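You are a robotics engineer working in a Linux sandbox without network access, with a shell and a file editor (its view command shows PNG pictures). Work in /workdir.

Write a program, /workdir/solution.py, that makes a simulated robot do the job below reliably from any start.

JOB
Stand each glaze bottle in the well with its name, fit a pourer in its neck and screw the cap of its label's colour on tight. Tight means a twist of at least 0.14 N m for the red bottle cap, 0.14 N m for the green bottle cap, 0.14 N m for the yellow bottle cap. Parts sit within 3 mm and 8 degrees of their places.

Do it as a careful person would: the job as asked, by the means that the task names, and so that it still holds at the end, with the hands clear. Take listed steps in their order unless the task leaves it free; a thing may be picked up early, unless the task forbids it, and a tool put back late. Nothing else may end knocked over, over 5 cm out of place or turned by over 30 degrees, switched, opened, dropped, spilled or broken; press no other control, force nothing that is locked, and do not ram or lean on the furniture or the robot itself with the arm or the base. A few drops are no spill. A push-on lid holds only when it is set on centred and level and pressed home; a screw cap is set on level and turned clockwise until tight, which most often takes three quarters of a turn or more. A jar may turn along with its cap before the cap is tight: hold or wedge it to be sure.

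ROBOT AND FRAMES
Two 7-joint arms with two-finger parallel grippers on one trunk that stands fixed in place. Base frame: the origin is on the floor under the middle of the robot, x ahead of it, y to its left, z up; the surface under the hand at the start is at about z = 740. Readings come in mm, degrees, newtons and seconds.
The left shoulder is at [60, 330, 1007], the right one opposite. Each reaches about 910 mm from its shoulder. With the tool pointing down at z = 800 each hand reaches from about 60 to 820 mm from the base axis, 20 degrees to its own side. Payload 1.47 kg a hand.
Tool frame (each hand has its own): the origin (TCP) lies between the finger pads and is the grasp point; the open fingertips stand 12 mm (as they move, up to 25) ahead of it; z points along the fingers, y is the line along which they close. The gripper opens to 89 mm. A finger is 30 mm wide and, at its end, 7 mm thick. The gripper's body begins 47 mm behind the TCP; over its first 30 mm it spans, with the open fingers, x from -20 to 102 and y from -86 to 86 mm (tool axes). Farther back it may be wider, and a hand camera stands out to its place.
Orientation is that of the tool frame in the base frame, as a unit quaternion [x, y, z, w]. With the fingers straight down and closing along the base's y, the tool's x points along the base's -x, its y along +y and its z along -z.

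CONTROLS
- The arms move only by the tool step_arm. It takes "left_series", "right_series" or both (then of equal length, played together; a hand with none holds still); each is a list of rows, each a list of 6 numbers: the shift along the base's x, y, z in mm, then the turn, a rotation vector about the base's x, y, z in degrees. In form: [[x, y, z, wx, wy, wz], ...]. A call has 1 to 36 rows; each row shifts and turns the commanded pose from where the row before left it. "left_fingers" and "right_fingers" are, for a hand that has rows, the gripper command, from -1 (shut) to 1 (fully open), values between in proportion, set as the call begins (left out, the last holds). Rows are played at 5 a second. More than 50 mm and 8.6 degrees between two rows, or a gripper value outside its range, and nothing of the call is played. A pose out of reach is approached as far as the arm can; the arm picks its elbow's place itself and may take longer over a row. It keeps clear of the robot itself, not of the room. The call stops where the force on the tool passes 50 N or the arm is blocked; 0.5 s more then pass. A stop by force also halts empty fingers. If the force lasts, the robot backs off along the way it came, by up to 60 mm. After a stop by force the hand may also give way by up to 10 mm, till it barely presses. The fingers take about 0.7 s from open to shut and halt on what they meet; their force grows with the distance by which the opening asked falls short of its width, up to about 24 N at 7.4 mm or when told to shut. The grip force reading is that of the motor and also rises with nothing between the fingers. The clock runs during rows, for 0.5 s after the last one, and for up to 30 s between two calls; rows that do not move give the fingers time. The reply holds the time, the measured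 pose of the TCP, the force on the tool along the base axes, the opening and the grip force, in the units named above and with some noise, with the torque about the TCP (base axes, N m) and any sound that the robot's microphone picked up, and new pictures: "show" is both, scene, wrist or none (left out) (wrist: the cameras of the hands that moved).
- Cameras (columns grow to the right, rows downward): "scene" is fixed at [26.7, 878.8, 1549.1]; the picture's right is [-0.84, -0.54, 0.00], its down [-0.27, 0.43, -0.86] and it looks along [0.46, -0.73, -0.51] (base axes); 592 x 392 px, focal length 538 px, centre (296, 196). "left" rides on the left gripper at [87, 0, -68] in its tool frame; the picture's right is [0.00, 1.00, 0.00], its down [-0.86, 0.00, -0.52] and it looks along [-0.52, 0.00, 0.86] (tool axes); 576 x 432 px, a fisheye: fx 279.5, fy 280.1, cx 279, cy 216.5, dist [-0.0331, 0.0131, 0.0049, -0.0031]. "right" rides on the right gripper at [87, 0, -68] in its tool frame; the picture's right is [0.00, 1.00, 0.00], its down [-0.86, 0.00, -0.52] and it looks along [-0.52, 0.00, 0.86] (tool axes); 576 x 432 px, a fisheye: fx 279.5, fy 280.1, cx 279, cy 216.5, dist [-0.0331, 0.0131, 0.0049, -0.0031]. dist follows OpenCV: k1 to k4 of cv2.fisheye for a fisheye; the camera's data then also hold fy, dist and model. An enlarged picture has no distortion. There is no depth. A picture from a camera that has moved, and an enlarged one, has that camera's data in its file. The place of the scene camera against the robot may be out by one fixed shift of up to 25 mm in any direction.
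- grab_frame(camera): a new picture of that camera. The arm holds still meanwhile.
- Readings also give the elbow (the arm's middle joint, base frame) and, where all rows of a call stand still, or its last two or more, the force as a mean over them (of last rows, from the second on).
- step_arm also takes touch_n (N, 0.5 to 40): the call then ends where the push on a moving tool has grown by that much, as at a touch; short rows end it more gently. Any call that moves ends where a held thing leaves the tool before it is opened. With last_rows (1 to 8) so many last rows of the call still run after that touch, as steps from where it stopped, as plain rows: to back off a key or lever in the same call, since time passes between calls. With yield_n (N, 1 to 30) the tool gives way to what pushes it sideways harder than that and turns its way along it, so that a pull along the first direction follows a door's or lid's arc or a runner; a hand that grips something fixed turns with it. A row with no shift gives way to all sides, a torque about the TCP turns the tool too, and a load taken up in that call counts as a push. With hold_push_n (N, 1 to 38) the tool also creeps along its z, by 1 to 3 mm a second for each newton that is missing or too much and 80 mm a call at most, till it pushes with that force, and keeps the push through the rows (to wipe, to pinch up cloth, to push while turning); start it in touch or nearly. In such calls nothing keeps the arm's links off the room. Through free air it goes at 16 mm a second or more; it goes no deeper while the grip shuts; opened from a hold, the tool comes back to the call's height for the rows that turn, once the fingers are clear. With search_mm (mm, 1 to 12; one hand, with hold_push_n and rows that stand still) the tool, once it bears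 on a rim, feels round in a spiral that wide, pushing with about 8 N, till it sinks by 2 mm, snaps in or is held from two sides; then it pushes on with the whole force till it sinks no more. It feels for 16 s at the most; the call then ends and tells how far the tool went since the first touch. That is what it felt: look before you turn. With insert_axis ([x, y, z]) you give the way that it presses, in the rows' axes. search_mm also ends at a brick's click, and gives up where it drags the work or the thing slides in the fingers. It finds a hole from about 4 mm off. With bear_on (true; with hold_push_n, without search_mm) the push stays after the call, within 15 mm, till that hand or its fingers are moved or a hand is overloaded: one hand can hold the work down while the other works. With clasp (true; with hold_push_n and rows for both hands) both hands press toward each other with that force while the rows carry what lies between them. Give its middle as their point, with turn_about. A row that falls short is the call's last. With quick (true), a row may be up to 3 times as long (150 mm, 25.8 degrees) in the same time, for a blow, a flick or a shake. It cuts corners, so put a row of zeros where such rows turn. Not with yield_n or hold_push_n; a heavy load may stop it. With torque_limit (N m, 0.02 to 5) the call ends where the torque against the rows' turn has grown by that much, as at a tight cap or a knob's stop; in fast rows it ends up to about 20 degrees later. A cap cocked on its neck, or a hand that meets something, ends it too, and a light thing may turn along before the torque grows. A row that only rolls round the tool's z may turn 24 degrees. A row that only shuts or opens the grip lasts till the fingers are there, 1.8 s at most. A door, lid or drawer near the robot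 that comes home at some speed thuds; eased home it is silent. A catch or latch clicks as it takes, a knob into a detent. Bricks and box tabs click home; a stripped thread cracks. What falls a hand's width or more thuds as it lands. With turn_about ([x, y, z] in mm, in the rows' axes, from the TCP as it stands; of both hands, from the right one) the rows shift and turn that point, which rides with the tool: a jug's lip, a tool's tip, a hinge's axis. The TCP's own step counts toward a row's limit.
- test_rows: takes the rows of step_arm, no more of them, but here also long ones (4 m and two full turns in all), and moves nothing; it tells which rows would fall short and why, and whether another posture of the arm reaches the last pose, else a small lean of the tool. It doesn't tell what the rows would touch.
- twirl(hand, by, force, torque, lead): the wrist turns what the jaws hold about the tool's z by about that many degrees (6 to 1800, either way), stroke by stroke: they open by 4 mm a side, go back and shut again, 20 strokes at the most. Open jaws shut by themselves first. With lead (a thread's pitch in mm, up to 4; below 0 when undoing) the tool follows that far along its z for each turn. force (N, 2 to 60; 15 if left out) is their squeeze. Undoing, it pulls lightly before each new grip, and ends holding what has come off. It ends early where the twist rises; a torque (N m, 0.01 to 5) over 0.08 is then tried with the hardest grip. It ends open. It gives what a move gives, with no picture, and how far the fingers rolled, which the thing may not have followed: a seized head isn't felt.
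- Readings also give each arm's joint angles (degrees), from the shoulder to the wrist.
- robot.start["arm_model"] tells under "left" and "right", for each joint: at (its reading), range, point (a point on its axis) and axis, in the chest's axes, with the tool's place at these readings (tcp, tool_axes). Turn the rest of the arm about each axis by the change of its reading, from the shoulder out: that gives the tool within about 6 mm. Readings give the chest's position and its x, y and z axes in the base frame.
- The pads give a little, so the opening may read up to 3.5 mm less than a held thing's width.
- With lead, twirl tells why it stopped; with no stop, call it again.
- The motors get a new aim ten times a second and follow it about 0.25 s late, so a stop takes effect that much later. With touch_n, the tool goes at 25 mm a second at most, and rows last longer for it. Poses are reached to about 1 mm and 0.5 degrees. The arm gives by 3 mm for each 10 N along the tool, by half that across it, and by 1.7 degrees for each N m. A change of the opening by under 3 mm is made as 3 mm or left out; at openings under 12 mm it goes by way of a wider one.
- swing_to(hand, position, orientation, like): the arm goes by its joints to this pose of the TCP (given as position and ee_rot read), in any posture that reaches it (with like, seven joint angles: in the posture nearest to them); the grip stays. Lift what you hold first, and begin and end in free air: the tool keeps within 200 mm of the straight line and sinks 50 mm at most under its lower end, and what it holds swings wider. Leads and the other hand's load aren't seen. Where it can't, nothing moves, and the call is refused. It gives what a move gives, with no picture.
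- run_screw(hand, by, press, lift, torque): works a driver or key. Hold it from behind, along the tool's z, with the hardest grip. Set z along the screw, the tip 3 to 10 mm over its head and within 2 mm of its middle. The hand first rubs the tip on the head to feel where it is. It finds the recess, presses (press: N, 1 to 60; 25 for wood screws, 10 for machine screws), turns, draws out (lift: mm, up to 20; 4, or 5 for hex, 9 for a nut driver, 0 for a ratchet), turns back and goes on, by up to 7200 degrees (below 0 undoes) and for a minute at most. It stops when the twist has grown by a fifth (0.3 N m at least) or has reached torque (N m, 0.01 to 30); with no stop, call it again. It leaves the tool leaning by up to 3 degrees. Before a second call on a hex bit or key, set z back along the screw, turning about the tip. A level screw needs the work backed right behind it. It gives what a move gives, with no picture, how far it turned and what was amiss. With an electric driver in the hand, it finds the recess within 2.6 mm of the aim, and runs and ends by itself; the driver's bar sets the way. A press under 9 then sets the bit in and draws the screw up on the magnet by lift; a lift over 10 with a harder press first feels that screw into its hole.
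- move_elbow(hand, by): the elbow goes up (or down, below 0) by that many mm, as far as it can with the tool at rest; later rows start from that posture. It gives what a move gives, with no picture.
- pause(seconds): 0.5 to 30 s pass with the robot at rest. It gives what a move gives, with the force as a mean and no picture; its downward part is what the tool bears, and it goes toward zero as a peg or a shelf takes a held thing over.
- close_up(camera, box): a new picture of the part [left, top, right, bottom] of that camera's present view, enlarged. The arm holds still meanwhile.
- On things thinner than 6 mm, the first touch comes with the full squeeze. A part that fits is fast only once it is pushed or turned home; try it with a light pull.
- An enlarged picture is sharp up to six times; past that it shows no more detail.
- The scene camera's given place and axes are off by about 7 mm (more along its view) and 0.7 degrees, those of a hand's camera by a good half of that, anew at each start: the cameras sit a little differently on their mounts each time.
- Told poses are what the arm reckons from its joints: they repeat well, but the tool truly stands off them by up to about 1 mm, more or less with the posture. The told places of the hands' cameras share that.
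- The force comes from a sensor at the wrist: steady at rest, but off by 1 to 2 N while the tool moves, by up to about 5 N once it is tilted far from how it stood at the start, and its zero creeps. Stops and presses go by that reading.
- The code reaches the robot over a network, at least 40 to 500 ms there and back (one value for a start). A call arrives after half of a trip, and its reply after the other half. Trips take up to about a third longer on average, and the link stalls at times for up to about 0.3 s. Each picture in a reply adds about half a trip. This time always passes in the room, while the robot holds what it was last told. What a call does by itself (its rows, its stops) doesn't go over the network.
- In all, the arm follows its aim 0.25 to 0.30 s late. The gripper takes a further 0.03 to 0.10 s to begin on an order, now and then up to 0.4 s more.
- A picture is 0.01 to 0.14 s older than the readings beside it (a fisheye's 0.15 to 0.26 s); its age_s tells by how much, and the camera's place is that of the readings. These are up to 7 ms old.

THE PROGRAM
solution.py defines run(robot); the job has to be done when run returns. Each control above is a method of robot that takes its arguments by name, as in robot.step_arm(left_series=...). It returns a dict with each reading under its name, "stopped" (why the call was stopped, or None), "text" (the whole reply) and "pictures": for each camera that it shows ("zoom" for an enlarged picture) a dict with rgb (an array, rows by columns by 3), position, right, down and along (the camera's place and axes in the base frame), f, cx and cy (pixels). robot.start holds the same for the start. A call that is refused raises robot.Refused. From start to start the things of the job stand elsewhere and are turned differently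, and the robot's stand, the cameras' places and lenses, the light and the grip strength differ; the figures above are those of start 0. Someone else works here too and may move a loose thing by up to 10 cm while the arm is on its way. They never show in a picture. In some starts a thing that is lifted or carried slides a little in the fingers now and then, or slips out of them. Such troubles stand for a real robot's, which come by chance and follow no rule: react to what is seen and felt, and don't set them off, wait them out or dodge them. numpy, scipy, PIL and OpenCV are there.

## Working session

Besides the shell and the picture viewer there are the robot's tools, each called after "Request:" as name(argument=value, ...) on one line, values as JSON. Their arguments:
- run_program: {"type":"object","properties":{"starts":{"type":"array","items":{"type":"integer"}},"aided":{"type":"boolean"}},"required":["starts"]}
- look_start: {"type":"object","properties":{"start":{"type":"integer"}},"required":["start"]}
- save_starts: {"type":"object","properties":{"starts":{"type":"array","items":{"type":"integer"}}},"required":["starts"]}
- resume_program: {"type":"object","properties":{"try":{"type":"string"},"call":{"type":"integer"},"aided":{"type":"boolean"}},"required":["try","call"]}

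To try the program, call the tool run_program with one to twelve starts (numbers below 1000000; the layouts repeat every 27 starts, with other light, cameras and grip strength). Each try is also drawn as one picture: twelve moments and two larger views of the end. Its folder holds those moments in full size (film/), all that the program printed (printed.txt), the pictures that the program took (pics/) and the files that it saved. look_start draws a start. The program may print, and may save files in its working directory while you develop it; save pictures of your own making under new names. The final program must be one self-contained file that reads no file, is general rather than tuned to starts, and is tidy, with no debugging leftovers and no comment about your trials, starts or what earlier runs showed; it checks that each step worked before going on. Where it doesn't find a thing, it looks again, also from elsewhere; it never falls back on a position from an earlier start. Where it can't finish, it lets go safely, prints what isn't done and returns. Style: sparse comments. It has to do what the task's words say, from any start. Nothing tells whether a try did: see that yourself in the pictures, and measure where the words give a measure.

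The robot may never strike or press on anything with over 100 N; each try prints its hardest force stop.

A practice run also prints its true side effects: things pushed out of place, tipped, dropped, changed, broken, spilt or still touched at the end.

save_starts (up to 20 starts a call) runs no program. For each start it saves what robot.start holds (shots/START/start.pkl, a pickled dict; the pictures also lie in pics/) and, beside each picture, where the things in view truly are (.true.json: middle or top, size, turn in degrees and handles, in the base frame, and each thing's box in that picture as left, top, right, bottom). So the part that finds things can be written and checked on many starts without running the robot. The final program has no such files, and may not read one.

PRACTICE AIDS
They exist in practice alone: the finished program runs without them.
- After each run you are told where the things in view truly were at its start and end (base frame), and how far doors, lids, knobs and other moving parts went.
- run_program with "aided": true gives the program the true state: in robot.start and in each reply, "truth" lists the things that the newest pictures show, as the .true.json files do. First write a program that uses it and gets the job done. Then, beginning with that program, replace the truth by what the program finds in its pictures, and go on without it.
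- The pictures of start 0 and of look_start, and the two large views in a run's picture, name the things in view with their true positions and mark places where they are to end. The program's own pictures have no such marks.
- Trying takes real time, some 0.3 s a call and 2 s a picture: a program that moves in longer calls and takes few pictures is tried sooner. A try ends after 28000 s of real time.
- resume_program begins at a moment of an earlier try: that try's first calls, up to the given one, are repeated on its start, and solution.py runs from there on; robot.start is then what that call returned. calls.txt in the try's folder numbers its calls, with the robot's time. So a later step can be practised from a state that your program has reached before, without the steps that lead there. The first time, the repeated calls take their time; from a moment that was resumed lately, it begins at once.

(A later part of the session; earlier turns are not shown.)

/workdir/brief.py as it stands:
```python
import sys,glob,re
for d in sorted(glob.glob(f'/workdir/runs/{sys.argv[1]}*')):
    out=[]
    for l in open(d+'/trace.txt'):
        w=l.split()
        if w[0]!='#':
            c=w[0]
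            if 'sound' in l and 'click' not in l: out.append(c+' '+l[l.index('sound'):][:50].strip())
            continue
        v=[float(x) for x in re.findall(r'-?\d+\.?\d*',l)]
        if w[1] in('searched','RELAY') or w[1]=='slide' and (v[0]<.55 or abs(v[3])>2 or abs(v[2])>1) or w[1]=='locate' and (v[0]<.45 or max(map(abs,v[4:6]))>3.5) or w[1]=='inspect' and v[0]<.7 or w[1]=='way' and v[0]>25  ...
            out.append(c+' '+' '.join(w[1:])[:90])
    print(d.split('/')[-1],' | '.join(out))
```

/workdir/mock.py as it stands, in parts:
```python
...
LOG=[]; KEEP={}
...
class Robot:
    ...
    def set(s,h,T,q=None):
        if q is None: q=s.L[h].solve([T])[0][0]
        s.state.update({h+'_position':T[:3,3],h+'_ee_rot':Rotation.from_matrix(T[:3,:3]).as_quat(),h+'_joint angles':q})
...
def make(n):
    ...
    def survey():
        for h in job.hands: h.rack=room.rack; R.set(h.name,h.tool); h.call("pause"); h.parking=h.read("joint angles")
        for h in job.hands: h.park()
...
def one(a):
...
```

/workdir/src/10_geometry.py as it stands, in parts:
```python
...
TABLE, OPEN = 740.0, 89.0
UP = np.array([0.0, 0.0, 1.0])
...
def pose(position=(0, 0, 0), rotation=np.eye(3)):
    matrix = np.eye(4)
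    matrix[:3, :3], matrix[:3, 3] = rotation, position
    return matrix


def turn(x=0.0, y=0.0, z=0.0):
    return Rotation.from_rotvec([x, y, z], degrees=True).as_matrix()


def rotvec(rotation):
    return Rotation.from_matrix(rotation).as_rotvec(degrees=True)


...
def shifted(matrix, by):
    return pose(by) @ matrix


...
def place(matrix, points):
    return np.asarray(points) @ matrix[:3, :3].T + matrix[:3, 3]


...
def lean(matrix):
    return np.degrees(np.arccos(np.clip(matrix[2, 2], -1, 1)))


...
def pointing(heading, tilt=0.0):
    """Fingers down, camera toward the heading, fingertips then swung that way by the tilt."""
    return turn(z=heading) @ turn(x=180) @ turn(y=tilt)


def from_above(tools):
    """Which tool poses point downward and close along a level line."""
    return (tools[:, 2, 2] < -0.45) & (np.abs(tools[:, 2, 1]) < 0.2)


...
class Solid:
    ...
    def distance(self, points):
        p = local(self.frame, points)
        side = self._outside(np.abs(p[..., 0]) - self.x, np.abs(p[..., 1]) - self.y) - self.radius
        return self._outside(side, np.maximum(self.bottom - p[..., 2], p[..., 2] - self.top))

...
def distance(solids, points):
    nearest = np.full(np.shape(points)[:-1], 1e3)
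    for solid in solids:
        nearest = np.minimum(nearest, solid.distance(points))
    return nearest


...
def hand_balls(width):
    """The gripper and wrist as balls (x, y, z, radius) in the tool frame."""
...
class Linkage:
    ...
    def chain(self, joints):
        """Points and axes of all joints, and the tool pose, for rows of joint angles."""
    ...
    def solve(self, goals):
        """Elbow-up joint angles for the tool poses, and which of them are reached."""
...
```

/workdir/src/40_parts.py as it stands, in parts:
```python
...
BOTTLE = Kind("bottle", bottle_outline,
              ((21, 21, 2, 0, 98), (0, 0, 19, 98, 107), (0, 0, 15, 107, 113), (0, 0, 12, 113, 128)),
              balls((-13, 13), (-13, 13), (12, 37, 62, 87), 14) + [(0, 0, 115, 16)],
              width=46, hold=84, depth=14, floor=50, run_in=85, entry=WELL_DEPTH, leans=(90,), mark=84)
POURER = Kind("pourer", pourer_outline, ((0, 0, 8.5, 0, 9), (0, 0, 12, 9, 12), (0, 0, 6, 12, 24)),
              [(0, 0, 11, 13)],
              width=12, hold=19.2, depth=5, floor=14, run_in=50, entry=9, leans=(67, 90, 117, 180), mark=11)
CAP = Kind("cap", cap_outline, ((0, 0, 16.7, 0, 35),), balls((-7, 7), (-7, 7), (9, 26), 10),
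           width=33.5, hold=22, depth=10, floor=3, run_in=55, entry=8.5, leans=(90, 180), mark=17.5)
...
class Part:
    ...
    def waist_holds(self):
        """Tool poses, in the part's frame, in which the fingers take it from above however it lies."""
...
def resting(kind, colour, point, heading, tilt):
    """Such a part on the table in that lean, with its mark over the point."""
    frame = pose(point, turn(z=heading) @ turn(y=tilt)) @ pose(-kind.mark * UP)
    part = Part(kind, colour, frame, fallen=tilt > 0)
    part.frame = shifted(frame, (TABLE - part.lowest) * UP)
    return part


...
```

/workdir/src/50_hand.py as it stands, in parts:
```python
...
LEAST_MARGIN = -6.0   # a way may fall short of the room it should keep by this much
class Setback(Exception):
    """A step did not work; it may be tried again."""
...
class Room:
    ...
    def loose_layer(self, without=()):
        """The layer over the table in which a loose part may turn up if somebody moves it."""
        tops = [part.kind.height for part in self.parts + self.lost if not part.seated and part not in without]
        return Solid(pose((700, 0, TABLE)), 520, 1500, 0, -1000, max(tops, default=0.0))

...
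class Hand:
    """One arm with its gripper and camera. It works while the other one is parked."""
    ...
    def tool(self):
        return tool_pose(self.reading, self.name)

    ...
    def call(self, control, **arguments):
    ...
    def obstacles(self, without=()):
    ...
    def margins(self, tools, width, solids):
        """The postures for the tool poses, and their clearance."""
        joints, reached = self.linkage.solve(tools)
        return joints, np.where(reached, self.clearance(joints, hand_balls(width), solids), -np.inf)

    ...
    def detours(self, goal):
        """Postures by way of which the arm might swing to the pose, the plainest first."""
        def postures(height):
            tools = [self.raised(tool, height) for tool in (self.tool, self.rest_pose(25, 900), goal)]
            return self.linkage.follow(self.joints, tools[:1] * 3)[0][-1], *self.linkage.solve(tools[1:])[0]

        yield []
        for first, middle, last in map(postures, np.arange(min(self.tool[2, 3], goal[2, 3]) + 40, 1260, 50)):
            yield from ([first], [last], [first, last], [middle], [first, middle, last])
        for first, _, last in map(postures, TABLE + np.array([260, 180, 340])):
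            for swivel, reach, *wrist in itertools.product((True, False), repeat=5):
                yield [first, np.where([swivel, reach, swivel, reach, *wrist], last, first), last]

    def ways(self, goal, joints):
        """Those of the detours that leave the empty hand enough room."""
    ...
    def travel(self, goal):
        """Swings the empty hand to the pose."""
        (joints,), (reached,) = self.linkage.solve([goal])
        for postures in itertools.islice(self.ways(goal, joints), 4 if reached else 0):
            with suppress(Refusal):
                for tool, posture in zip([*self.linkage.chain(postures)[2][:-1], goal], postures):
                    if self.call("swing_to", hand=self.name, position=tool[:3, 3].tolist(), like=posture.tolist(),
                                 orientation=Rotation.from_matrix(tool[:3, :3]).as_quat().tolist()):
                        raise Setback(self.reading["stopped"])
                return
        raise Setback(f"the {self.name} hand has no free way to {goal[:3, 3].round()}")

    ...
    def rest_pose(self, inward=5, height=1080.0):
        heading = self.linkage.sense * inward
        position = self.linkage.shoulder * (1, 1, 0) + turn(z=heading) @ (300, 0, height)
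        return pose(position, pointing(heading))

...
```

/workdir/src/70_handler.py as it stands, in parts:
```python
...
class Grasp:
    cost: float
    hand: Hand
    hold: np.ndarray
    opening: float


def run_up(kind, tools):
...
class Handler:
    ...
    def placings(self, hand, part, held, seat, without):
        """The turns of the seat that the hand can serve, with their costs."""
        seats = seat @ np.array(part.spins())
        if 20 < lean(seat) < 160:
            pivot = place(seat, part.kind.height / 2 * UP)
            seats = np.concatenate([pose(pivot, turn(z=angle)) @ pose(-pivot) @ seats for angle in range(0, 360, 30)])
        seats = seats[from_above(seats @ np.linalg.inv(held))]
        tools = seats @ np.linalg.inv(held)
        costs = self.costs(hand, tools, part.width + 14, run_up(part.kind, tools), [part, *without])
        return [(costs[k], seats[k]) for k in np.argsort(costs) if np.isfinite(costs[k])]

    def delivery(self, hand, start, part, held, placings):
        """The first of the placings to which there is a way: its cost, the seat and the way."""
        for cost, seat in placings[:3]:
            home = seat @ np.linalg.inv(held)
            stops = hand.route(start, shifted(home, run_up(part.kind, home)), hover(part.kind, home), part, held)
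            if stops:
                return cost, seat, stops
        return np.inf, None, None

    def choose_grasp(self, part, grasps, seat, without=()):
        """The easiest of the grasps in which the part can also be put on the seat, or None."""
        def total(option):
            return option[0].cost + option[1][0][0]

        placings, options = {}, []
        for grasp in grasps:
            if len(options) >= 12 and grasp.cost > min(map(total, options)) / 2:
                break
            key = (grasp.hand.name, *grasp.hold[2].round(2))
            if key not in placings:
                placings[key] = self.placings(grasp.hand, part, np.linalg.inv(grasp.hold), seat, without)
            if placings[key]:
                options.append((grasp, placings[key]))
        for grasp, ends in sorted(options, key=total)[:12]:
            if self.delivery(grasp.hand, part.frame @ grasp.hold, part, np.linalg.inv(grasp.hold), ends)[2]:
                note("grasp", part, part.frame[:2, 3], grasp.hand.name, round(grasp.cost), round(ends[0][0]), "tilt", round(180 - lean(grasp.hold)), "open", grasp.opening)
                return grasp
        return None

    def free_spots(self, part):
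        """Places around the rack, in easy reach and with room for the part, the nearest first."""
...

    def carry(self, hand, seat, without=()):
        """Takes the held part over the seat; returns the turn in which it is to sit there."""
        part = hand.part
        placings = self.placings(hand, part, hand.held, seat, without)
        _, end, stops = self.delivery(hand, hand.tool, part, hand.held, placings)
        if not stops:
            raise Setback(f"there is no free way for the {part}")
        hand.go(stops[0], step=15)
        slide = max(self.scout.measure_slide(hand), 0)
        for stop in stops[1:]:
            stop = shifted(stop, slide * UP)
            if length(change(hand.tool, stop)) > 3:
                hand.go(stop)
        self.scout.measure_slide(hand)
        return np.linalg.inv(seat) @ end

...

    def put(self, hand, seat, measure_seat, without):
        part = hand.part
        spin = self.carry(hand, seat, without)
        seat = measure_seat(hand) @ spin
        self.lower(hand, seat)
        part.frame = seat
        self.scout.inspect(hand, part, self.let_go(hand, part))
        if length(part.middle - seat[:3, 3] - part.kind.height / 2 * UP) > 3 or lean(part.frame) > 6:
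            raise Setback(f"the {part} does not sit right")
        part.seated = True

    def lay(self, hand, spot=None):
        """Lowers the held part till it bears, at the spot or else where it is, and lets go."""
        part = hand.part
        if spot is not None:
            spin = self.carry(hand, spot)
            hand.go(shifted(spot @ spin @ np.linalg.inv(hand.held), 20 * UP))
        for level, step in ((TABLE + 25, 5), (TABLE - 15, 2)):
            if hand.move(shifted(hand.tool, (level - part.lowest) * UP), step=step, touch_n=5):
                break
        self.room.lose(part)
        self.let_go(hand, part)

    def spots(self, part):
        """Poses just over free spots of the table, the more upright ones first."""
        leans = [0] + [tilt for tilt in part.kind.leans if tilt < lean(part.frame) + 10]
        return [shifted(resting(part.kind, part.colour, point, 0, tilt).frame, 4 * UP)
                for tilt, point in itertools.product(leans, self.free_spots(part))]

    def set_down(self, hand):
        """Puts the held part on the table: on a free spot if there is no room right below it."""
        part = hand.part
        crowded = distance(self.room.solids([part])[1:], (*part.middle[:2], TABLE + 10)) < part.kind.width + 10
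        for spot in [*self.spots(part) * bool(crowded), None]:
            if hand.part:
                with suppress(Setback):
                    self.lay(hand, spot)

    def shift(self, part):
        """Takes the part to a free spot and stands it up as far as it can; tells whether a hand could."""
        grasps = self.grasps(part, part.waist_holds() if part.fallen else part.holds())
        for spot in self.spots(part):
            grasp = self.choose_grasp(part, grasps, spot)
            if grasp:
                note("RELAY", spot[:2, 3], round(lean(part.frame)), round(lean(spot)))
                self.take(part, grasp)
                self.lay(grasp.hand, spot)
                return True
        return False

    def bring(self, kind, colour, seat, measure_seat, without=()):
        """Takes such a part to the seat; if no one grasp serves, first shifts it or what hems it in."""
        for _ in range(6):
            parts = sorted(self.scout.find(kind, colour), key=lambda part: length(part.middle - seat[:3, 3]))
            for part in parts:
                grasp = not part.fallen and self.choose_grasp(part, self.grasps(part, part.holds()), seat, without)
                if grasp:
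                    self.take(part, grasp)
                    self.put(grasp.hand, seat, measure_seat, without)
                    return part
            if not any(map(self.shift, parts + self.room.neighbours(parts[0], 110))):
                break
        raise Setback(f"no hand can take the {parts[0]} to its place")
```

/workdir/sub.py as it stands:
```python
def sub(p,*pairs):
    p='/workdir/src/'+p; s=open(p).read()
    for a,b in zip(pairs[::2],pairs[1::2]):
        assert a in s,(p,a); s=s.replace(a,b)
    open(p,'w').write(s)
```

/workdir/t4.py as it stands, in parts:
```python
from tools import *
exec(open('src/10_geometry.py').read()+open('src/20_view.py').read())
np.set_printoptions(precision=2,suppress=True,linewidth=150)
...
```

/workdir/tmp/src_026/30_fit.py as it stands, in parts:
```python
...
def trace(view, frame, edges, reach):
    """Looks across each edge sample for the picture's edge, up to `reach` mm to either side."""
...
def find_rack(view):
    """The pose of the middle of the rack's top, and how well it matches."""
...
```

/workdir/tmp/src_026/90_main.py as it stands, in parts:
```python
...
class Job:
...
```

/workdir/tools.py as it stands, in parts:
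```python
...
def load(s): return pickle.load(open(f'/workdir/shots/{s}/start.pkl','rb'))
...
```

```bash
cd /workdir && cat tmp/mock.txt; python3 brief.py 028 | cut -c1-1500; cat > tq.sh <<'EOF'
#!/bin/sh
# tq.sh run from to
awk -v a=$2 -v b=$3 '$1+0>=a{p=1} $1+0>=b{p=0} p' /workdir/runs/$1/trace.txt | grep -v -E "close_up|pause|# way 0" | sed 's/ M \[[^]]*\]//; s/step_arm/st/; s/{} //; s/ F \[[^]]*\]//; s/hardest.*//; s/the force on the tool changed by as much as was asked.*/TOUCH/' | tr -s ' ' | cut -c1-140
EOF
chmod +x tq.sh; grep -n -B1 SETBACK runs/028_start107/trace.txt runs/028_start207/trace.txt | cut -c1-100
```

```text
1 -2 green bottle lean 90 head -15 [585.   7.] rel [ 60. 173.] 20 2 55 [] False
3 -2 green bottle lean 90 head -50 [678.  78.] rel [153. 193.] 17 2 53 [] False
4 -2 red cap lean 180 head 74 [ 726. -180.] rel [ 151. -115.] 94 48 159 ['cherry: no hand can take the red cap to its place'] True
6 -2 yellow bottle lean 90 head 38 [462. 141.] rel [-113.  206.] 165 1 54 ['apple: the left hand has no free way to [690. 163. 918.]', 'cherry: the left hand has no free way to [631. 251. 918.]', 'chilli: the left hand has no free way to [459. 175. 917.]', 'chilli: the left hand has no free way to [475. 191. 917.]'] False
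8 -2 yellow cap lean 180 head -76 [ 584. -491.] rel [   8. -325.] 58 10 93 ['chilli: no hand can take the yellow cap to its place'] False
9 -2 red cap lean 90 head 40 [ 519. -305.] rel [ -57. -190.] 51 13 114 ['cherry: no hand can take the red cap to its place'] False
11 -2 white pourer lean 90 head -132 [ 608. -191.] rel [82. 24.] 18 2 46 [] False
13 -2 white pourer lean 117 head 31 [ 808. -556.] rel [ 283. -391.] 9 0 14 ['cherry: no hand can take the white pourer to its place'] True
14 -2 red bottle lean 90 head -62 [681. 108.] rel [156. 222.] 15 2 53 [] False
15 -2 green cap lean 180 head -151 [ 824. -288.] rel [ 200. -174.] 99 32 97 ['apple: no hand can take the green cap to its place', 'apple: there is no free way for the green cap'] True
16 -2 yellow cap lean 180 head 167 [ 738. -237.] rel [ 162. -171.] 116 48 227 ['chilli: no hand can take the yellow cap to its place'] True
17 -2 red cap lean 180 head 178 [ 653. -161.] rel [128. -97.] 108 48 149 ['cherry: no hand can take the red cap to its place'] True
18 -2 white pourer lean 180 head 93 [ 679. -375.] rel [ 154. -311.] 41 2 136 ['cherry: the left hand has no free way to [365. -25. 829.]'] False
21 -2 white pourer lean 90 head -44 [770. -89.] rel [145.  26.] 16 2 78 [] False
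22 -2 white pourer lean 90 head 29 [ 849. -201.] rel [174. -36.] 17 2 54 [] False
24 -2 green cap lean 180 head 66 [ 605. -265.] rel [  30. -199.] 83 43 140 ['apple: no hand can take the green cap to its place', 'apple: there is no free way for the green cap'] True
25 -2 green cap lean 180 head -27 [ 663. -261.] rel [  88. -196.] 119 48 116 ['apple: no hand can take the green cap to its place'] True
26 -2 yellow cap lean 180 head 39 [ 741. -160.] rel [167. -96.] 82 48 114 ['chilli: no hand can take the yellow cap to its place'] True
2 -3 green cap lean 180 head 89 [ 681. -360.] rel [ 106. -195.] 23 6 92 ['apple: no hand can take the green cap to its place'] False
4 -3 red cap lean 180 head 2 [ 722. -193.] rel [ 147. -128.] 70 48 147 ['cherry: no hand can take the red cap to its place'] True
5 -3 green bottle lean 90 head -97 [494.   9.] rel [-81. 125.] 13 2 59 [] False
6 -3 green cap lean 90 head -20 [ 698. -114.] rel [123. -49.] 25 2 85 [] False
9 -3 white pourer lean 67 head -134 [ 530. -388.] rel [ -47. -274.] 66 9 182 ['cherry: there is no free way for the white pourer'] True
028_start100 252 slide white pourer 0.93 [ 0.05 0.2 -4.58]
028_start101 243 grasp white pourer [ 559. -443.58] right 36 38 tilt 58 open 34 | 258 slide white pourer 0.89 [0.05 0.09 3.62] | 276 grasp white pourer [ 916.31 -288.26] right 34 27 tilt 40 open 34 | 291 slide white pourer 1.0 [ 0.05 -0.08 -2.13]
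028_start107 105 searched yellow bottle [-0.72 0.34 -0.04] | 265 grasp white pourer [ 560.63 -348.26] right 24 73 tilt 130 open 46 | 265 RELAY [ 505.63 -325.47] 118 67 | 296 grasp white pourer [ 560.87 -348.63] right 40 73 tilt 130 open 46 | 296 RELAY [ 505.63 -325.47] 118 67 | 326 grasp white pourer [ 563.12 -348.35] right 53 73 tilt 130 open 46 | 326 RELAY [ 505.63 -325.47] 118 67 | 356 grasp white pourer [ 570.85 -348.62] right 65 73 tilt 130 open 46 | 356 RELAY [ 505.63 -325.47] 118 67 | 382 grasp white pourer [ 572.1 -348.7] right 100 51 tilt 130 open 46 | 382 RELAY [ 505.63 -325.47] 118 67 | 408 grasp white pourer [ 573.74 -348.79] right 115 51 tilt 130 open 46 | 408 RELAY [ 505.63 -325.47] 118 67 | 443 RELAY [ 505.63 -325.47] 67 67 | 475 RELAY [ 505.63 -325.47] 67 67 | 500 RELAY [ 505.63 -325.47] 118 67 | 534 RELAY [ 505.63 -325.47] 67 67 | 565 RELAY [ 505.63 -325.47] 67 67 | 599 RELAY [ 505.63 -325.47] 67 67 | 630 RELAY [ 505.63 -325.47] 67 67 | 661 RELAY [ 505.63 -325.47] 67 67 | 766 slide red cap 0.95 [-0.04 0.11 2.74]
028_start200 151 slide red bottle 0.76 [ 0.02 0.07 -4.97] | 230 locate white pourer 0.0 [ 730.13 -583.46 740.03] [0. 0. 0.]
028_start201 
028_start202 7 way 58 -6
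028_start203 
028_start204 
028_start205 89 slide yellow bottle 0.79 [ 0.07 -0.19 -3.72] | 102 searched yellow bottle [ 1.86 0.21 -0.71]
028_start206 
028_start207 3 way 79 1 | REFUSED way 80 1 | REFUSED way 81 2 | REFUSED way 82 2 | REFUSED way 30 -3 | REFUSED way 63 -3 | REFUSED way 64 -3 | REFUSED way 67 -4 | 25 calib left 3 0.97 [525.02 -64.79 786.15] [-0.02 -0.05 -0.44] | 25 way 33 -3 | 86 grasp yellow bottle [569.49 288.96] right 51 33 tilt 50 open 68 | 86 way 31 -3 | 147 grasp yellow bottle [569.49 288.96] right 66 42 tilt 50 open 68 | 458 way 47 0
028_start208 98 searched yellow bottle [-0.62 0.59 -1.2 ] | 181 locate white pourer 0.0 [ 525.8 -172.68 740.43] [0. 0. 0.]
runs/028_start107/trace.txt-270-193 pause r {} 278.7 [560.4, -260.9, 838.5] F [0.2, 0.0, 0.1] M [-0.
runs/028_start107/trace.txt:271:   # SETBACK the white pourer left the fingers
--
runs/028_start107/trace.txt-395-283 step_arm r {'right_fingers': -1.0} 404.9 [561.2, -346.2, 771.0] 
runs/028_start107/trace.txt:396:   # SETBACK there is no free way for the white pourer
--
runs/028_start107/trace.txt-435-312 step_arm r {'right_fingers': -1.0} 450.5 [561.9, -346.7, 769.9] 
runs/028_start107/trace.txt:436:   # SETBACK there is no free way for the white pourer
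--
runs/028_start107/trace.txt-477-342 step_arm r {'right_fingers': -1.0} 495.6 [564.1, -346.2, 769.8] 
runs/028_start107/trace.txt:478:   # SETBACK there is no free way for the white pourer
--
runs/028_start107/trace.txt-515-368 step_arm r {'right_fingers': -1.0} 537.0 [571.7, -345.9, 770.0] 
runs/028_start107/trace.txt:516:   # SETBACK there is no free way for the white pourer
--
runs/028_start107/trace.txt-553-394 step_arm r {'right_fingers': -1.0} 580.5 [571.7, -353.6, 771.1] 
runs/028_start107/trace.txt:554:   # SETBACK there is no free way for the white pourer
--
runs/028_start107/trace.txt-688-495 step_arm r {'touch_n': 5} 730.8 [516.1, -326.6, 796.9] F [0.4, -
runs/028_start107/trace.txt:689:   # SETBACK the white pourer left the fingers
--
runs/028_start107/trace.txt-942-687 step_arm r {} 1020.5 [540.8, -311.7, 815.4] F [0.5, -0.2, 0.0] M
runs/028_start107/trace.txt:943:   # SETBACK no hand can take the white pourer to its place
--
runs/028_start207/trace.txt-139-   # grasp yellow bottle [569.49 288.96] right 51 33 tilt 50 open 68
runs/028_start207/trace.txt:140:   # SETBACK the right hand has no free way to [511. 247. 886.]
--
runs/028_start207/trace.txt-202-131 step_arm l {'left_fingers': -1.0} 227.8 [694.7, 223.3, 833.2] F 
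runs/028_start207/trace.txt:203:   # SETBACK there is no free way for the red bottle
```

```bash
cd /workdir && pkill -f mock.py; ./tq.sh 028_start207 1 30 | cut -c1-120; grep REFUSED runs/028_start207/trace.txt | python3 -c "
import sys,re
for l in sys.stdin: print(re.sub(r'\.\d+','',l)[17:110], l[-60:].strip())"; ./tq.sh 028_start202 1 12
```

```text
1 move_elbow l {'by': 150} 0.9 [439.5, 144.5, 1043.4] w 88.8 q [69, -14, -39, 116, -9, 76, -146] 
2 move_elbow r {'by': 150} 2.0 [433.1, -163.9, 1042.1] w 88.8 q [72, -19, -41, 119, -13, 76, -145] 
 # bench 0.99 [533.17 -70.32 776. ] 410.0
3 swing_to l 5.9 [358.3, 304.0, 1080.3] w 88.8 q [5, -35, 0, 130, 0, 85, 0] 
 # way 79 1
4 swing_to l 11.2 [358.6, 303.9, 1080.2] w 88.8 q [6, -35, 0, 130, 0, 85, 0] 
5 swing_to l 14.5 [677.3, 275.8, 944.9] w 88.8 q [4, 31, 1, 79, -1, 71, -125] 
REFUSED swing_to {'hand': 'left', 'position': [533.1730045401642, -70.31964620726981, 944.9999999999999], 'like': [40.27
 # way 80 1
6 swing_to l 18.0 [357.8, 304.2, 1080.3] w 88.8 q [5, -35, 0, 130, 0, 85, 0] 
7 swing_to l 20.1 [678.0, 275.4, 945.3] w 88.8 q [5, 31, 0, 78, 0, 71, 0] 
REFUSED swing_to {'hand': 'left', 'position': [533.1730045401642, -70.31964620726981, 944.9999999999999], 'like': [40.27
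 # way 81 2
8 swing_to l 22.5 [358.3, 304.1, 1080.1] w 88.8 q [5, -35, 0, 130, 0, 85, 0] 
9 swing_to l 25.8 [613.7, 281.8, 934.1] w 88.8 q [6, 31, -1, 78, 1, 85, -125] 
REFUSED swing_to {'hand': 'left', 'position': [533.1730045401642, -70.31964620726981, 944.9999999999999], 'like': [40.27
 # way 82 2
10 swing_to l 29.3 [357.9, 304.0, 1080.2] w 88.8 q [5, -35, 0, 130, 0, 85, 0] 
11 swing_to l 31.4 [613.5, 281.5, 934.0] w 88.8 q [5, 31, 0, 78, 0, 86, 0] 
REFUSED swing_to {'hand': 'left', 'position': [533.1730045401642, -70.31964620726981, 944.9999999999999], 'like': [40.27
 # way 30 -3
REFUSED swing_to {'hand': 'left', 'position': [487.94888546970685, -123.7497786636078, 945.0], 'like': [46.9202723214731
 # way 63 -3
12 swing_to l 34.4 [613.3, 281.8, 933.8] w 88.8 q [5, 31, 0, 78, 0, 85, 0] 
REFUSED swing_to {'hand': 'left', 'position': [487.9488855021504, -123.74977863774862, 945.000000003515], 'like': [46.92
 # way 64 -3
13 swing_to l 35.5 [613.3, 281.8, 933.8] w 88.8 q [5, 31, 0, 78, 0, 85, 0] 
REFUSED swing_to {'hand': 'left', 'position': [487.9495372724134, -123.74148428345643, 944.9995747077621], 'like': [46.9
 # way 67 -4
14 swing_to l 36.5 [613.3, 281.8, 933.8] w 88.8 q [5, 31, 0, 78, 0, 85, 0] 
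REFUSED swing_to {'hand': 'left', 'position': [486.5074234411979, -125.09413825932288, 944.9892661977153], 'like': [46.9
15 swing_to l 39.3 [502.6, -44.2, 944.7] w 88.8 q [38, 6, 2, 135, -6, -3, 5] 
 # way 7 -1
18 swing_to l 43.2 [331.6, 203.1, 985.4] w 88.8 q [24, -35, 0, 145, 1, 70, -1] 
19 swing_to l 45.4 [578.3, -16.8, 944.9] w 88.8 q [32, 22, 1, 95, 1, 51, -7] 
 # way 16 -1
22 swing_to l 48.8 [578.1, -16.5, 1135.4] w 88.8 q [32, 23, 2, 62, 0, 83, -6] 
23 swing_to l 52.2 [533.0, -70.2, 944.6] w 88.8 q [41, 31, -1, 79, 0, 70, 125] 
 # calib left 3 0.97 [525.02 -64.79 786.15] [-0.02 -0.05 -0.44]
 # way 33 -3
26 swing_to l 64.3 [332.1, 203.9, 1135.3] w 88.8 q [26, -33, 0, 119, 0, 94, 0] 
27 swing_to l 67.0 [502.5, -45.1, 974.9] w 88.8 q [35, 2, 5, 133, 0, 3, 0] 
 # way 4 2
{'hand': 'left', 'position': [533, -70, 944], 'like': [40, 30, -9e-05, 78, -0, 70, -124], 'or .156568814911948e-12]} it found no way there; nothing moved
{'hand': 'left', 'position': [533, -70, 944], 'like': [40, 30, -9e-05, 78, -0, 70, -124], 'or .156568814911948e-12]} it found no way there; nothing moved
{'hand': 'left', 'position': [533, -70, 944], 'like': [40, 30, -9e-05, 78, -0, 70, -124], 'or .156568814911948e-12]} it found no way there; nothing moved
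{'hand': 'left', 'position': [533, -70, 944], 'like': [40, 30, -9e-05, 78, -0, 70, -124], 'or .156568814911948e-12]} it found no way there; nothing moved
{'hand': 'left', 'position': [487, -123, 945], 'like': [46, 27, -0, 85, -0, 62, 6], 'orientat 0.015006349677890723]} it found no way there; nothing moved
{'hand': 'left', 'position': [487, -123, 945], 'like': [46, 27, -0, 85, -0, 62, 6], 'orientat 0.015006351237112569]} it found no way there; nothing moved
{'hand': 'left', 'position': [487, -123, 944], 'like': [46, 27, -0, 85, -0, 62, 0], 'orientat 0.012580150334571855]} it found no way there; nothing moved
{'hand': 'left', 'position': [486, -125, 944], 'like': [46, 27, -0, 85, -0, 62, 6], 'orientat 0.019336639149015507]} it found no way there; nothing moved
1 move_elbow l {'by': 150} 1.0 [378.1, 101.4, 1070.8] w 88.8 q [51, -17, -13, 117, -4, 80, -141] 
2 move_elbow r {'by': 150} 2.6 [411.6, -210.9, 1070.3] w 88.8 q [39, -22, -17, 121, -6, 80, -155] 
 # bench 0.99 [ 522.05 -169.1 790.56] 424.0
3 swing_to l 6.3 [358.6, 303.8, 1080.1] w 88.8 q [6, -35, 0, 130, 0, 85, 0] 
4 swing_to r 10.5 [359.2, -303.4, 1080.0] w 88.8 q [24, -36, -13, 129, -8, 86, 9] 
5 swing_to l 13.8 [507.7, -154.4, 945.1] w 88.8 q [46, 41, 2, 62, -2, 77, -124] 
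 # way 58 -6
8 swing_to l 20.2 [331.5, 203.5, 984.8] w 88.8 q [24, -35, 0, 145, 0, 70, 0] 
9 swing_to l 23.4 [457.3, -200.7, 944.9] w 88.8 q [52, 36, 2, 71, -2, 68, 8] 
```

```bash
cd /workdir && cat > t34.py <<'EOF'
from mock import *
for n,h,q in ((18,1,[72, -19, -41, 119, -13, 76, -145]),):
    job=make(n); job.survey(); s=job.hands[h]; R=s.robot; job.room.parts=[]; job.room.leaflet=None; job.room.wall=410; job.room.rack=pose((533,-70.3,786))
    R.set(s.name,s.linkage.chain(np.array([q],float))[2][0],np.array(q,float)); s.call('pause')
    goal=s.rest_pose(); joints=s.linkage.solve([goal])[0][0]
    solids, shape = [*s.obstacles(), s.room.loose_layer()], hand_balls(s.width)
    print(len(s.room.solids()),len(solids))
    for c,P in enumerate(s.detours(goal)):
        if c in (0,4):
            stops=[s.joints,*P,joints]; print(c,*stops)
            for a,b in zip(stops,stops[1:]):
                path=np.linspace(a,b,11); C,r=s.linkage.shape(path,shape)
                print('   ',[(k,int((x.distance(C)-r).min(0).argmin()),(x.distance(C)-r).min(1)) for k,x in enumerate(solids) if (x.distance(C)-r).min()<18])
D=pickle.load(open('runs/028_start207/log.pkl','rb')); print(D['keep']['room'])
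job=Job(Robot(D['start'])); r,sh=find_rack(job.hands[1].first_view); np.set_printoptions(precision=2); print(r[:3,3],rotvec(r[:3,:3]))
EOF
python3 t34.py
```

```text
8 30
0 [  72.  -19.  -41.  119.  -13.   76. -145.] [ 26. -36. -14. 129.  -8.  86.  10.]
    [(6, 2, array([41., 33., 26., 20., 16., 14., 13., 13., 16., 20., 27.])), (7, 2, array([15.,  7.,  3.,  2.,  2.,  3.,  4.,  7., 13., 24., 37.]))]
4 [  72.  -19.  -41.  119.  -13.   76. -145.] [ 46. -36. -14. 129.  -8.  86.  10.] [ 26. -36. -14. 129.  -8.  86.  10.]
    [(6, 2, array([41., 34., 28., 23., 18., 14., 10.,  7.,  5.,  4.,  3.])), (7, 2, array([15.,  9.,  5.,  3.,  3.,  3.,  3.,  5.,  6.,  8., 10.]))]
    [(6, 2, array([ 3.,  5.,  6.,  8., 10., 12., 15., 18., 20., 23., 27.])), (7, 2, array([10., 10., 11., 13., 16., 18., 22., 25., 29., 33., 37.]))]
(array([[  1.,  -0.,   0., 525.],
       [  0.,   1.,   0., -65.],
       [  0.,   0.,   1., 786.],
       [  0.,   0.,   0.,   1.]]), {'red': 80.0, 'green': 0.0, 'yellow': -80.0}, np.float64(410.0), array([[  1.,   0.,   0., 763.],
       [ -0.,   1.,   0.,  -0.],
       [  0.,   0.,   1., 740.],
       [  0.,   0.,   0.,   1.]]))
[528.   8. 786.] [0. 0. 0.]
```

```bash
cd /workdir && cat > tmp/p.py <<'EOF'
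from sub import sub
sub('50_hand.py','''*self.linkage.solve(tools[1:])[0]''','''*self.linkage.solve(tools)[0]''',
'''        for first, middle, last in map(postures, np.arange(min(self.tool[2, 3], goal[2, 3]) + 40, 1260, 50)):
            yield from ([first], [last], [first, last], [middle], [first, middle, last])
        for first, _, last in map(postures, TABLE + np.array([260, 180, 340])):
            for swivel, reach, *wrist in itertools.product((True, False), repeat=5):
                yield [first, np.where([swivel, reach, swivel, reach, *wrist], last, first), last]
''','''        for lifted, first, middle, last in map(postures, np.arange(min(self.tool[2, 3], goal[2, 3]) + 40, 1260, 50)):
            yield from ([first], [last], [first, last], [middle], [first, middle, last], [lifted, last])
        for lifted, *_, last in map(postures, (TABLE + 260, TABLE + 190)):
            for swivel, reach, *wrist in itertools.product((True, False), repeat=5):
                yield [lifted, np.where([swivel, reach, swivel, reach, *wrist], last, lifted), last]
''','''        (joints,), (reached,) = self.linkage.solve([goal])
        for postures in itertools.islice(self.ways(goal, joints), 4 if reached else 0):
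''','''        (joints,), (margin,) = self.margins([goal], self.width, self.obstacles())
        for postures in itertools.islice(self.ways(goal, joints), 3 if margin > LEAST_MARGIN else 0):
''')
EOF
PYTHONPATH=. python3 tmp/p.py; cat > t35.py <<'EOF'
from mock import *
table=Room().solids()
for K in (BOTTLE,CAP,POURER):
    for L in (0,*K.leans):
        p=resting(K,'red',np.array([500.,0,740]),0,L); p.fallen=True
        H=p.waist_holds(); T=p.frame@H; B=hand_balls(p.width+14)
        res={}
        for h,t in zip(H,T):
            m=distance(table,place(t,B[:,:3]))-1.12*B[:,3]-1.5
            tilt=round(np.degrees(np.arcsin(t[2,0]))); res.setdefault(tilt,[]).append((round(m.min()),int(m.argmin())))
        print(K.name,L,{k:max(v) for k,v in sorted(res.items()) if abs(k)>25 or abs(k)<4})
print(len(B))
EOF
python3 t35.py
```

```text
bottle 0 {-60: (10, 116), -50: (33, 116), -40: (47, 40), -30: (43, 40), 30: (39, 0), 40: (47, 0), 50: (46, 0), 60: (46, 0)}
bottle 90 {-60: (-16, 116), -50: (7, 116), -40: (21, 40), -30: (21, 40), 0: (22, 45), 30: (21, 0), 40: (21, 0), 50: (20, 0), 60: (20, 0)}
cap 0 {-60: (-20, 116), -50: (3, 116), -40: (16, 40), -30: (17, 40), 0: (18, 0), 30: (17, 0), 40: (16, 0), 50: (16, 0), 60: (16, 0)}
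cap 90 {-60: (-20, 116), -50: (3, 116), -40: (15, 40), -30: (16, 40), 0: (18, 0), 30: (16, 0), 40: (15, 0), 50: (15, 0), 60: (15, 0)}
cap 180 {-60: (-20, 116), -50: (3, 116), -40: (16, 40), -30: (17, 40), 0: (18, 0), 30: (17, 0), 40: (16, 0), 50: (16, 0), 60: (16, 0)}
pourer 0 {-60: (-25, 116), -50: (-2, 116), -40: (10, 40), -30: (11, 40), 0: (13, 0), 30: (11, 0), 40: (10, 0), 50: (10, 0), 60: (9, 0)}
pourer 67 {-63: (-31, 116), -57: (-17, 116), -53: (-8, 116), -47: (6, 116), -43: (11, 40), -37: (12, 40), -33: (12, 40), -27: (12, 40), -3: (14, 40), 3: (14, 0), 27: (12, 0), 33: (12, 0), 37: (12, 0), 43: (11, 0), 47: (11, 0), 53: (11, 0), 57: (11, 0), 63: (11, 0)}
pourer 90 {-60: (-24, 116), -50: (-1, 116), -40: (12, 40), -30: (12, 40), 0: (14, 0), 30: (12, 0), 40: (12, 0), 50: (11, 0), 60: (11, 0)}
pourer 117 {-63: (-31, 116), -57: (-18, 116), -53: (-8, 116), -47: (6, 116), -43: (11, 40), -37: (11, 40), -33: (11, 40), -27: (12, 40), -3: (13, 40), 3: (13, 0), 27: (12, 0), 33: (11, 0), 37: (11, 0), 43: (11, 0), 47: (11, 0), 53: (11, 0), 57: (10, 0), 63: (10, 0)}
pourer 180 {-60: (-22, 116), -50: (1, 116), -40: (13, 40), -30: (14, 40), 0: (16, 0), 30: (14, 0), 40: (13, 0), 50: (13, 0), 60: (12, 0)}
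118
```

```bash
cd /workdir && cat > tmp/p.py <<'EOF'
from sub import sub
sub('70_handler.py','''        if 20 < lean(seat) < 160:
            pivot = place(seat, part.kind.height / 2 * UP)
            seats = np.concatenate([pose(pivot, turn(z=angle)) @ pose(-pivot) @ seats for angle in range(0, 360, 30)])
''','','''    opening: float
''','''    opening: float
    delivery: tuple = None
''','''        """The first of the placings to which there is a way: its cost, the seat and the way."""
        for cost, seat in placings[:3]:
''','''        """The first of the placings to which there is a way, and that way; None if there is none."""
        for _, seat in placings[:3]:
''','''                return cost, seat, stops
        return np.inf, None, None
''','''                return seat, stops
        return None
''','''            if self.delivery(grasp.hand, part.frame @ grasp.hold, part, np.linalg.inv(grasp.hold), ends)[2]:
''','''            grasp.delivery = self.delivery(grasp.hand, part.frame @ grasp.hold, part, np.linalg.inv(grasp.hold), ends)
            if grasp.delivery:
''','''    def carry(self, hand, seat, without=()):
''','''    def carry(self, hand, seat, planned, without=()):
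''','''        _, end, stops = self.delivery(hand, hand.tool, part, hand.held, placings)
        if not stops:
            raise Setback(f"there is no free way for the {part}")
''','''        delivery = self.delivery(hand, hand.tool, part, hand.held, placings) or planned
        if not delivery:
            raise Setback(f"there is no free way for the {part}")
        end, stops = delivery
''','''    def put(self, hand, seat, measure_seat, without):
        part = hand.part
        spin = self.carry(hand, seat, without)
''','''    def put(self, grasp, seat, measure_seat, without):
        hand, part = grasp.hand, grasp.hand.part
        spin = self.carry(hand, seat, grasp.delivery, without)
''','''    def lay(self, hand, spot=None):''','''    def lay(self, hand, spot, planned=None):''','''self.carry(hand, spot)''','''self.carry(hand, spot, planned)''',
'''self.lay(grasp.hand, spot)''','''self.lay(grasp.hand, spot, grasp.delivery)''','''self.put(grasp.hand, seat''','''self.put(grasp, seat''',
'''        """Poses just over free spots of the table, the more upright ones first."""
        leans = [0] + [tilt for tilt in part.kind.leans if tilt < lean(part.frame) + 10]
        return [shifted(resting(part.kind, part.colour, point, 0, tilt).frame, 4 * UP)
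                for tilt, point in itertools.product(leans, self.free_spots(part))]
''','''        """Poses just over free spots of the table: upright, or else lying with room to be stood up next."""
        def poses(tilt, places):
            return [shifted(resting(kind, part.colour, *where, tilt).frame, 4 * UP) for where in places]

        kind, points = part.kind, self.free_spots(part)
        yield from poses(0, [(point, 0) for point in points])
        places = list(itertools.product(points, range(0, 360, 30)))
        tools = np.array([pose(point + 30 * UP, pointing(heading + about, tilt))
                          for about, tilt in ((0, -40), (180, 50)) for point, heading in places])
        costs = [self.costs(hand, tools, part.width + 22, -kind.run_in * tools[:, :3, 2], [part]) for hand in self.hands]
        costs = np.reshape(costs, (-1, len(places))).min(0)
        for tilt in kind.leans:
            if tilt < min(lean(part.frame) + 10, 180):
                yield from poses(tilt, [places[k] for k in np.argsort(costs)[:16] if costs[k] < np.inf])
''','''        for spot in [*self.spots(part) * bool(crowded), None]:
            if hand.part:
                with suppress(Setback):
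                    self.lay(hand, spot)
''','''        for spot in itertools.chain(self.spots(part) if crowded else (), [None]):
            with suppress(Setback):
                self.lay(hand, spot)
            if not hand.part:
                break
''')
sub('10_geometry.py','''(tools[:, 2, 2] < -0.45)''','''(tools[:, 2, 2] < -0.47)''')
EOF
PYTHONPATH=. python3 tmp/p.py; timeout 570 python3 mock.py "[-2]" "[4,6,8,9,15,16,17,18,24,25,26]"
```

```text
6 -2 yellow bottle lean 90 head 38 [462. 141.] rel [-113.  206.] 92 1 54 ['apple: the left hand has no free way to [690. 163. 918.]', 'cherry: the left hand has no free way to [631. 251. 918.]', 'chilli: the left hand has no free way to [459. 175. 917.]', 'chilli: the left hand has no free way to [475. 191. 917.]'] False
9 -2 red cap lean 90 head 40 [ 519. -305.] rel [ -57. -190.] 10 2 53 [] False
18 -2 white pourer lean 180 head 93 [ 679. -375.] rel [ 154. -311.] 19 2 89 ['cherry: the left hand has no free way to [365. -25. 829.]'] False
11 runs, seconds [19. 92.]
```

```bash
cd /workdir && cat > t36.py <<'EOF'
from mock import *
orig=Hand.travel
def tr(s,goal):
    try: orig(s,goal)
    except Setback:
        joints=s.linkage.solve([goal])[0][0]
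        print([l for l in LOG if l[0] in('grasp','RELAY')][-3:])
        print(s.name,s.tool[:3,3],s.joints,'->',goal[:3,3],joints,'other',s.other.tool[:3,3])
        solids, shape = [*s.obstacles(), s.room.loose_layer()], hand_balls(s.width)
        print(len(s.room.solids()),len(solids),s.width)
        for c,P in enumerate(s.detours(goal)):
            if c in (21,23,24,33,36):
                stops=[s.joints,*P,joints]; print(c,*stops)
                for a,b in zip(stops,stops[1:]):
                    path=np.linspace(a,b,9); C,r=s.linkage.shape(path,shape)
                    print('   ',*[(k,int((x.distance(C)-r).min(0).argmin()),(x.distance(C)-r).min(1)) for k,x in enumerate(solids) if (x.distance(C)-r).min()<12])
        raise SystemExit
Hand.travel=tr
one((int(sys.argv[1]),int(sys.argv[2])))
EOF
python3 t36.py 6 -2 | sed 's/array//g' | tr -s ' '; python3 t36.py 18 -2 | sed 's/array//g' | tr -s ' '
```

```text
(no output)
```

```bash
cd /workdir && sed -i 's/^orig=Hand.travel/import functools; print=functools.partial(print,file=sys.__stdout__)\norig=Hand.travel/' t36.py; (python3 t36.py 6 -2 > tmp/o1.txt &  python3 t36.py 18 -2 > tmp/o2.txt; wait); cat tmp/o1.txt tmp/o2.txt | sed 's/array//g; s/\. / /g' | tr -s ' ' | cut -c1-330
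```

```text
[('grasp', Part(kind=Kind(name='bottle', outline=<function bottle_outline at 0x7f534eca39c0>, prisms=((21, 21, 2, 0, 98), (0, 0, 19, 98, 107), (0, 0, 15, 107, 113), (0, 0, 12, 113, 128)), bulk=[(-13, -13, 12, 14), (-13, -13, 37, 14), (-13, -13, 62, 14), (-13, -13, 87, 14), (-13, 13, 12, 14), (-13, 13, 37, 14), (-13, 13, 62, 14),
 [ 0., -1., -0., 175.],
 [ 0., -0., 1., 740.],
 [ 0., 0., 0., 1.]]), seated=False, fallen=np.False_), ([412., 101.]), 'left', 28, 26, 'tilt', 50, 'open', 68), ('RELAY', ([475., 175.]), 90, 0)]
left [546 175 844.] [ 16 68 -12 37 20 125 11.] -> [ 428 192 1042.] [ 20 -36 -0 146 -0 45 0.] other [ 359 -304 1080.]
31 53 60.0
21 [ 16 68 -12 37 20 125 11.] [ 11 47 1 42 13 139 18.] [ 20 -36 -0 146 -0 45 0.] [ 20 -36 -0 146 -0 45 0.]
 (18, 128, ([-25., -5., 19., 43., 67., 92., 116., 141., 165.])) (19, 128, ([-13., -11., 12., 36., 61., 85., 110., 135., 160.])) (20, 128, ([ -3., -10., 8., 32., 56., 81., 106., 130., 155.])) (21, 128, ([ 1., -7., -0., 20., 44., 68., 93., 117., 142.])) (52, 128, ([-59., -35., -11., 13., 37., 60., 84., 107., 130.]))
 
 
23 [ 16 68 -12 37 20 125 11.] [ 11 47 1 42 13 139 18.] [ 25 -35 -0 137 0 78 -0.] [ 20 -36 -0 146 -0 45 0.] [ 20 -36 -0 146 -0 45 0.]
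 (18, 128, ([-25., -5., 19., 43., 67., 92., 116., 141., 165.])) (19, 128, ([-13., -11., 12., 36., 61., 85., 110., 135., 160.])) (20, 128, ([ -3., -10., 8., 32., 56., 81., 106., 130., 155.])) (21, 128, ([ 1., -7., -0., 20., 44., 68., 93., 117., 142.])) (52, 128, ([-59., -35., -11., 13., 37., 60., 84., 107., 130.]))
 
 
 
24 [ 16 68 -12 37 20 125 11.] [ 17 48 -14 42 20 141 13.] [ 20 -36 -0 146 -0 45 0.] [ 20 -36 -0 146 -0 45 0.]
 (18, 128, ([-25., -5., 19., 44., 68., 92., 117., 141., 165.])) (19, 128, ([-13., -11., 12., 37., 62., 86., 111., 135., 160.])) (20, 128, ([ -3., -10., 9., 33., 57., 82., 106., 131., 155.])) (21, 128, ([ 1., -7., -0., 21., 44., 69., 93., 118., 142.])) (52, 128, ([-59., -35., -11., 14., 37., 61., 85., 108., 130.]))
 
 
33 [ 16 68 -12 37 20 125 11.] [ 10 38 1 41 16 149 21.] [ 20 -36 -0 130 -0 60 0.] [ 20 -36 -0 146 -0 45 0.]
 (18, 128, ([-25., 9., 47., 85., 123., 161., 199., 237., 275.])) (19, 128, ([-13., 2., 40., 78., 117., 156., 194., 232., 271.])) (20, 128, ([ -3., -1., 35., 74., 112., 151., 190., 228., 266.])) (21, 128, ([ 1., -5., 23., 61., 99., 138., 177., 215., 254.])) (52, 128, ([-59., -21., 16., 54., 91., 127., 141., 140., 139.]))
 
 
36 [ 16 68 -12 37 20 125 11.] [ 17 39 -16 40 21 151 15.] [ 20 -36 -0 130 -0 60 0.] [ 20 -36 -0 146 -0 45 0.]
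 (18, 128, ([-25., 9., 47., 85., 124., 162., 200., 237., 275.])) (19, 128, ([-13., 2., 40., 79., 118., 156., 194., 233., 271.])) (20, 128, ([ -3., -1., 36., 74., 113., 152., 190., 228., 266.])) (21, 128, ([ 1., -5., 24., 61., 100., 138., 177., 215., 254.])) (52, 128, ([-59., -21., 17., 55., 92., 128., 146., 146., 146.]))
 
 
[('grasp', Part(kind=Kind(name='pourer', outline=<function pourer_outline at 0x7f6bbf0dba60>, prisms=((0, 0, 8.5, 0, 9), (0, 0, 12, 9, 12), (0, 0, 6, 12, 24)), bulk=[(0, 0, 11, 13)], width=12, hold=19.2, depth=5, floor=14, run_in=50, entry=9, leans=(67, 90, 117, 180), mark=11), colour=None, frame=([[ 1., 1., 0., 365.],
 [ -1., 1., -0., -25.],
 [ -0., 0., 1., 740.],
 [ 0., 0., 0., 1.]]), seated=False, fallen=np.False_), ([359., -35.]), 'right', 19, 49, 'tilt', 60, 'open', 46), ('RELAY', ([365., -25.]), 90, 0), ('grasp', Part(kind=Kind(name='pourer', outline=<function pourer_outline at 0x7f6bbf0dba60>, prisms=((0, 0, 8.5, 0, 9), (0, 0, 12, 9, 12), (0, 0, 6, 12, 24)), bulk=[(0, 0, 11, 13)], w
 [ -1., 1., -0., -25.],
 [ -0., 0., 1., 740.],
 [ 0., 0., 0., 1.]]), seated=False, fallen=np.False_), ([365., -25.]), 'left', 0, 0, 'tilt', 0, 'open', 34)]
right [ 313 31 1041.] [ 71 -26 -14 138 -10 43 8.] -> [ 359 -304 1080.] [ 26 -36 -14 129 -8 86 10.] other [ 359 304 1080.]
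35 57 89.0
21 [ 71 -26 -14 138 -10 43 8.] [ 75 -23 -14 104 -8 74 6.] [ 29 -26 -14 96 -7 109 8.] [ 26 -36 -14 129 -8 86 10.]
 
 (7, 2, ([39., 28., 19., 13., 11., 9., 9., 11., 14.]))
 
23 [ 71 -26 -14 138 -10 43 8.] [ 75 -23 -14 104 -8 74 6.] [ 49 -26 -14 96 -7 109 8.] [ 29 -26 -14 96 -7 109 8.] [ 26 -36 -14 129 -8 86 10.]
 
 (7, 2, ([39., 32., 25., 19., 15., 12., 10., 8., 7.]))
 (7, 2, ([ 7., 7., 8., 8., 9., 10., 11., 12., 14.]))
 
24 [ 71 -26 -14 138 -10 43 8.] [ 73 -23 -13 104 -7 73 5.] [ 29 -26 -14 96 -7 109 8.] [ 26 -36 -14 129 -8 86 10.]
 
 (7, 2, ([37., 27., 19., 14., 11., 10., 10., 11., 14.]))
 
33 [ 71 -26 -14 138 -10 43 8.] [ 71 -26 -14 138 -10 43 8.] [ 26 -26 -14 138 -8 86 10.] [ 26 -36 -14 129 -8 86 10.] [ 26 -36 -14 129 -8 86 10.]
 
 (7, 2, ([20., 13., 9., 8., 7., 8., 9., 12., 16.]))
 
 
36 [ 71 -26 -14 138 -10 43 8.] [ 71 -26 -14 138 -10 43 8.] [ 26 -26 -14 138 -8 43 8.] [ 26 -36 -14 129 -8 86 10.] [ 26 -36 -14 129 -8 86 10.]
 
 (7, 2, ([20., 13., 9., 8., 7., 8., 9., 12., 16.]))
 
 
```

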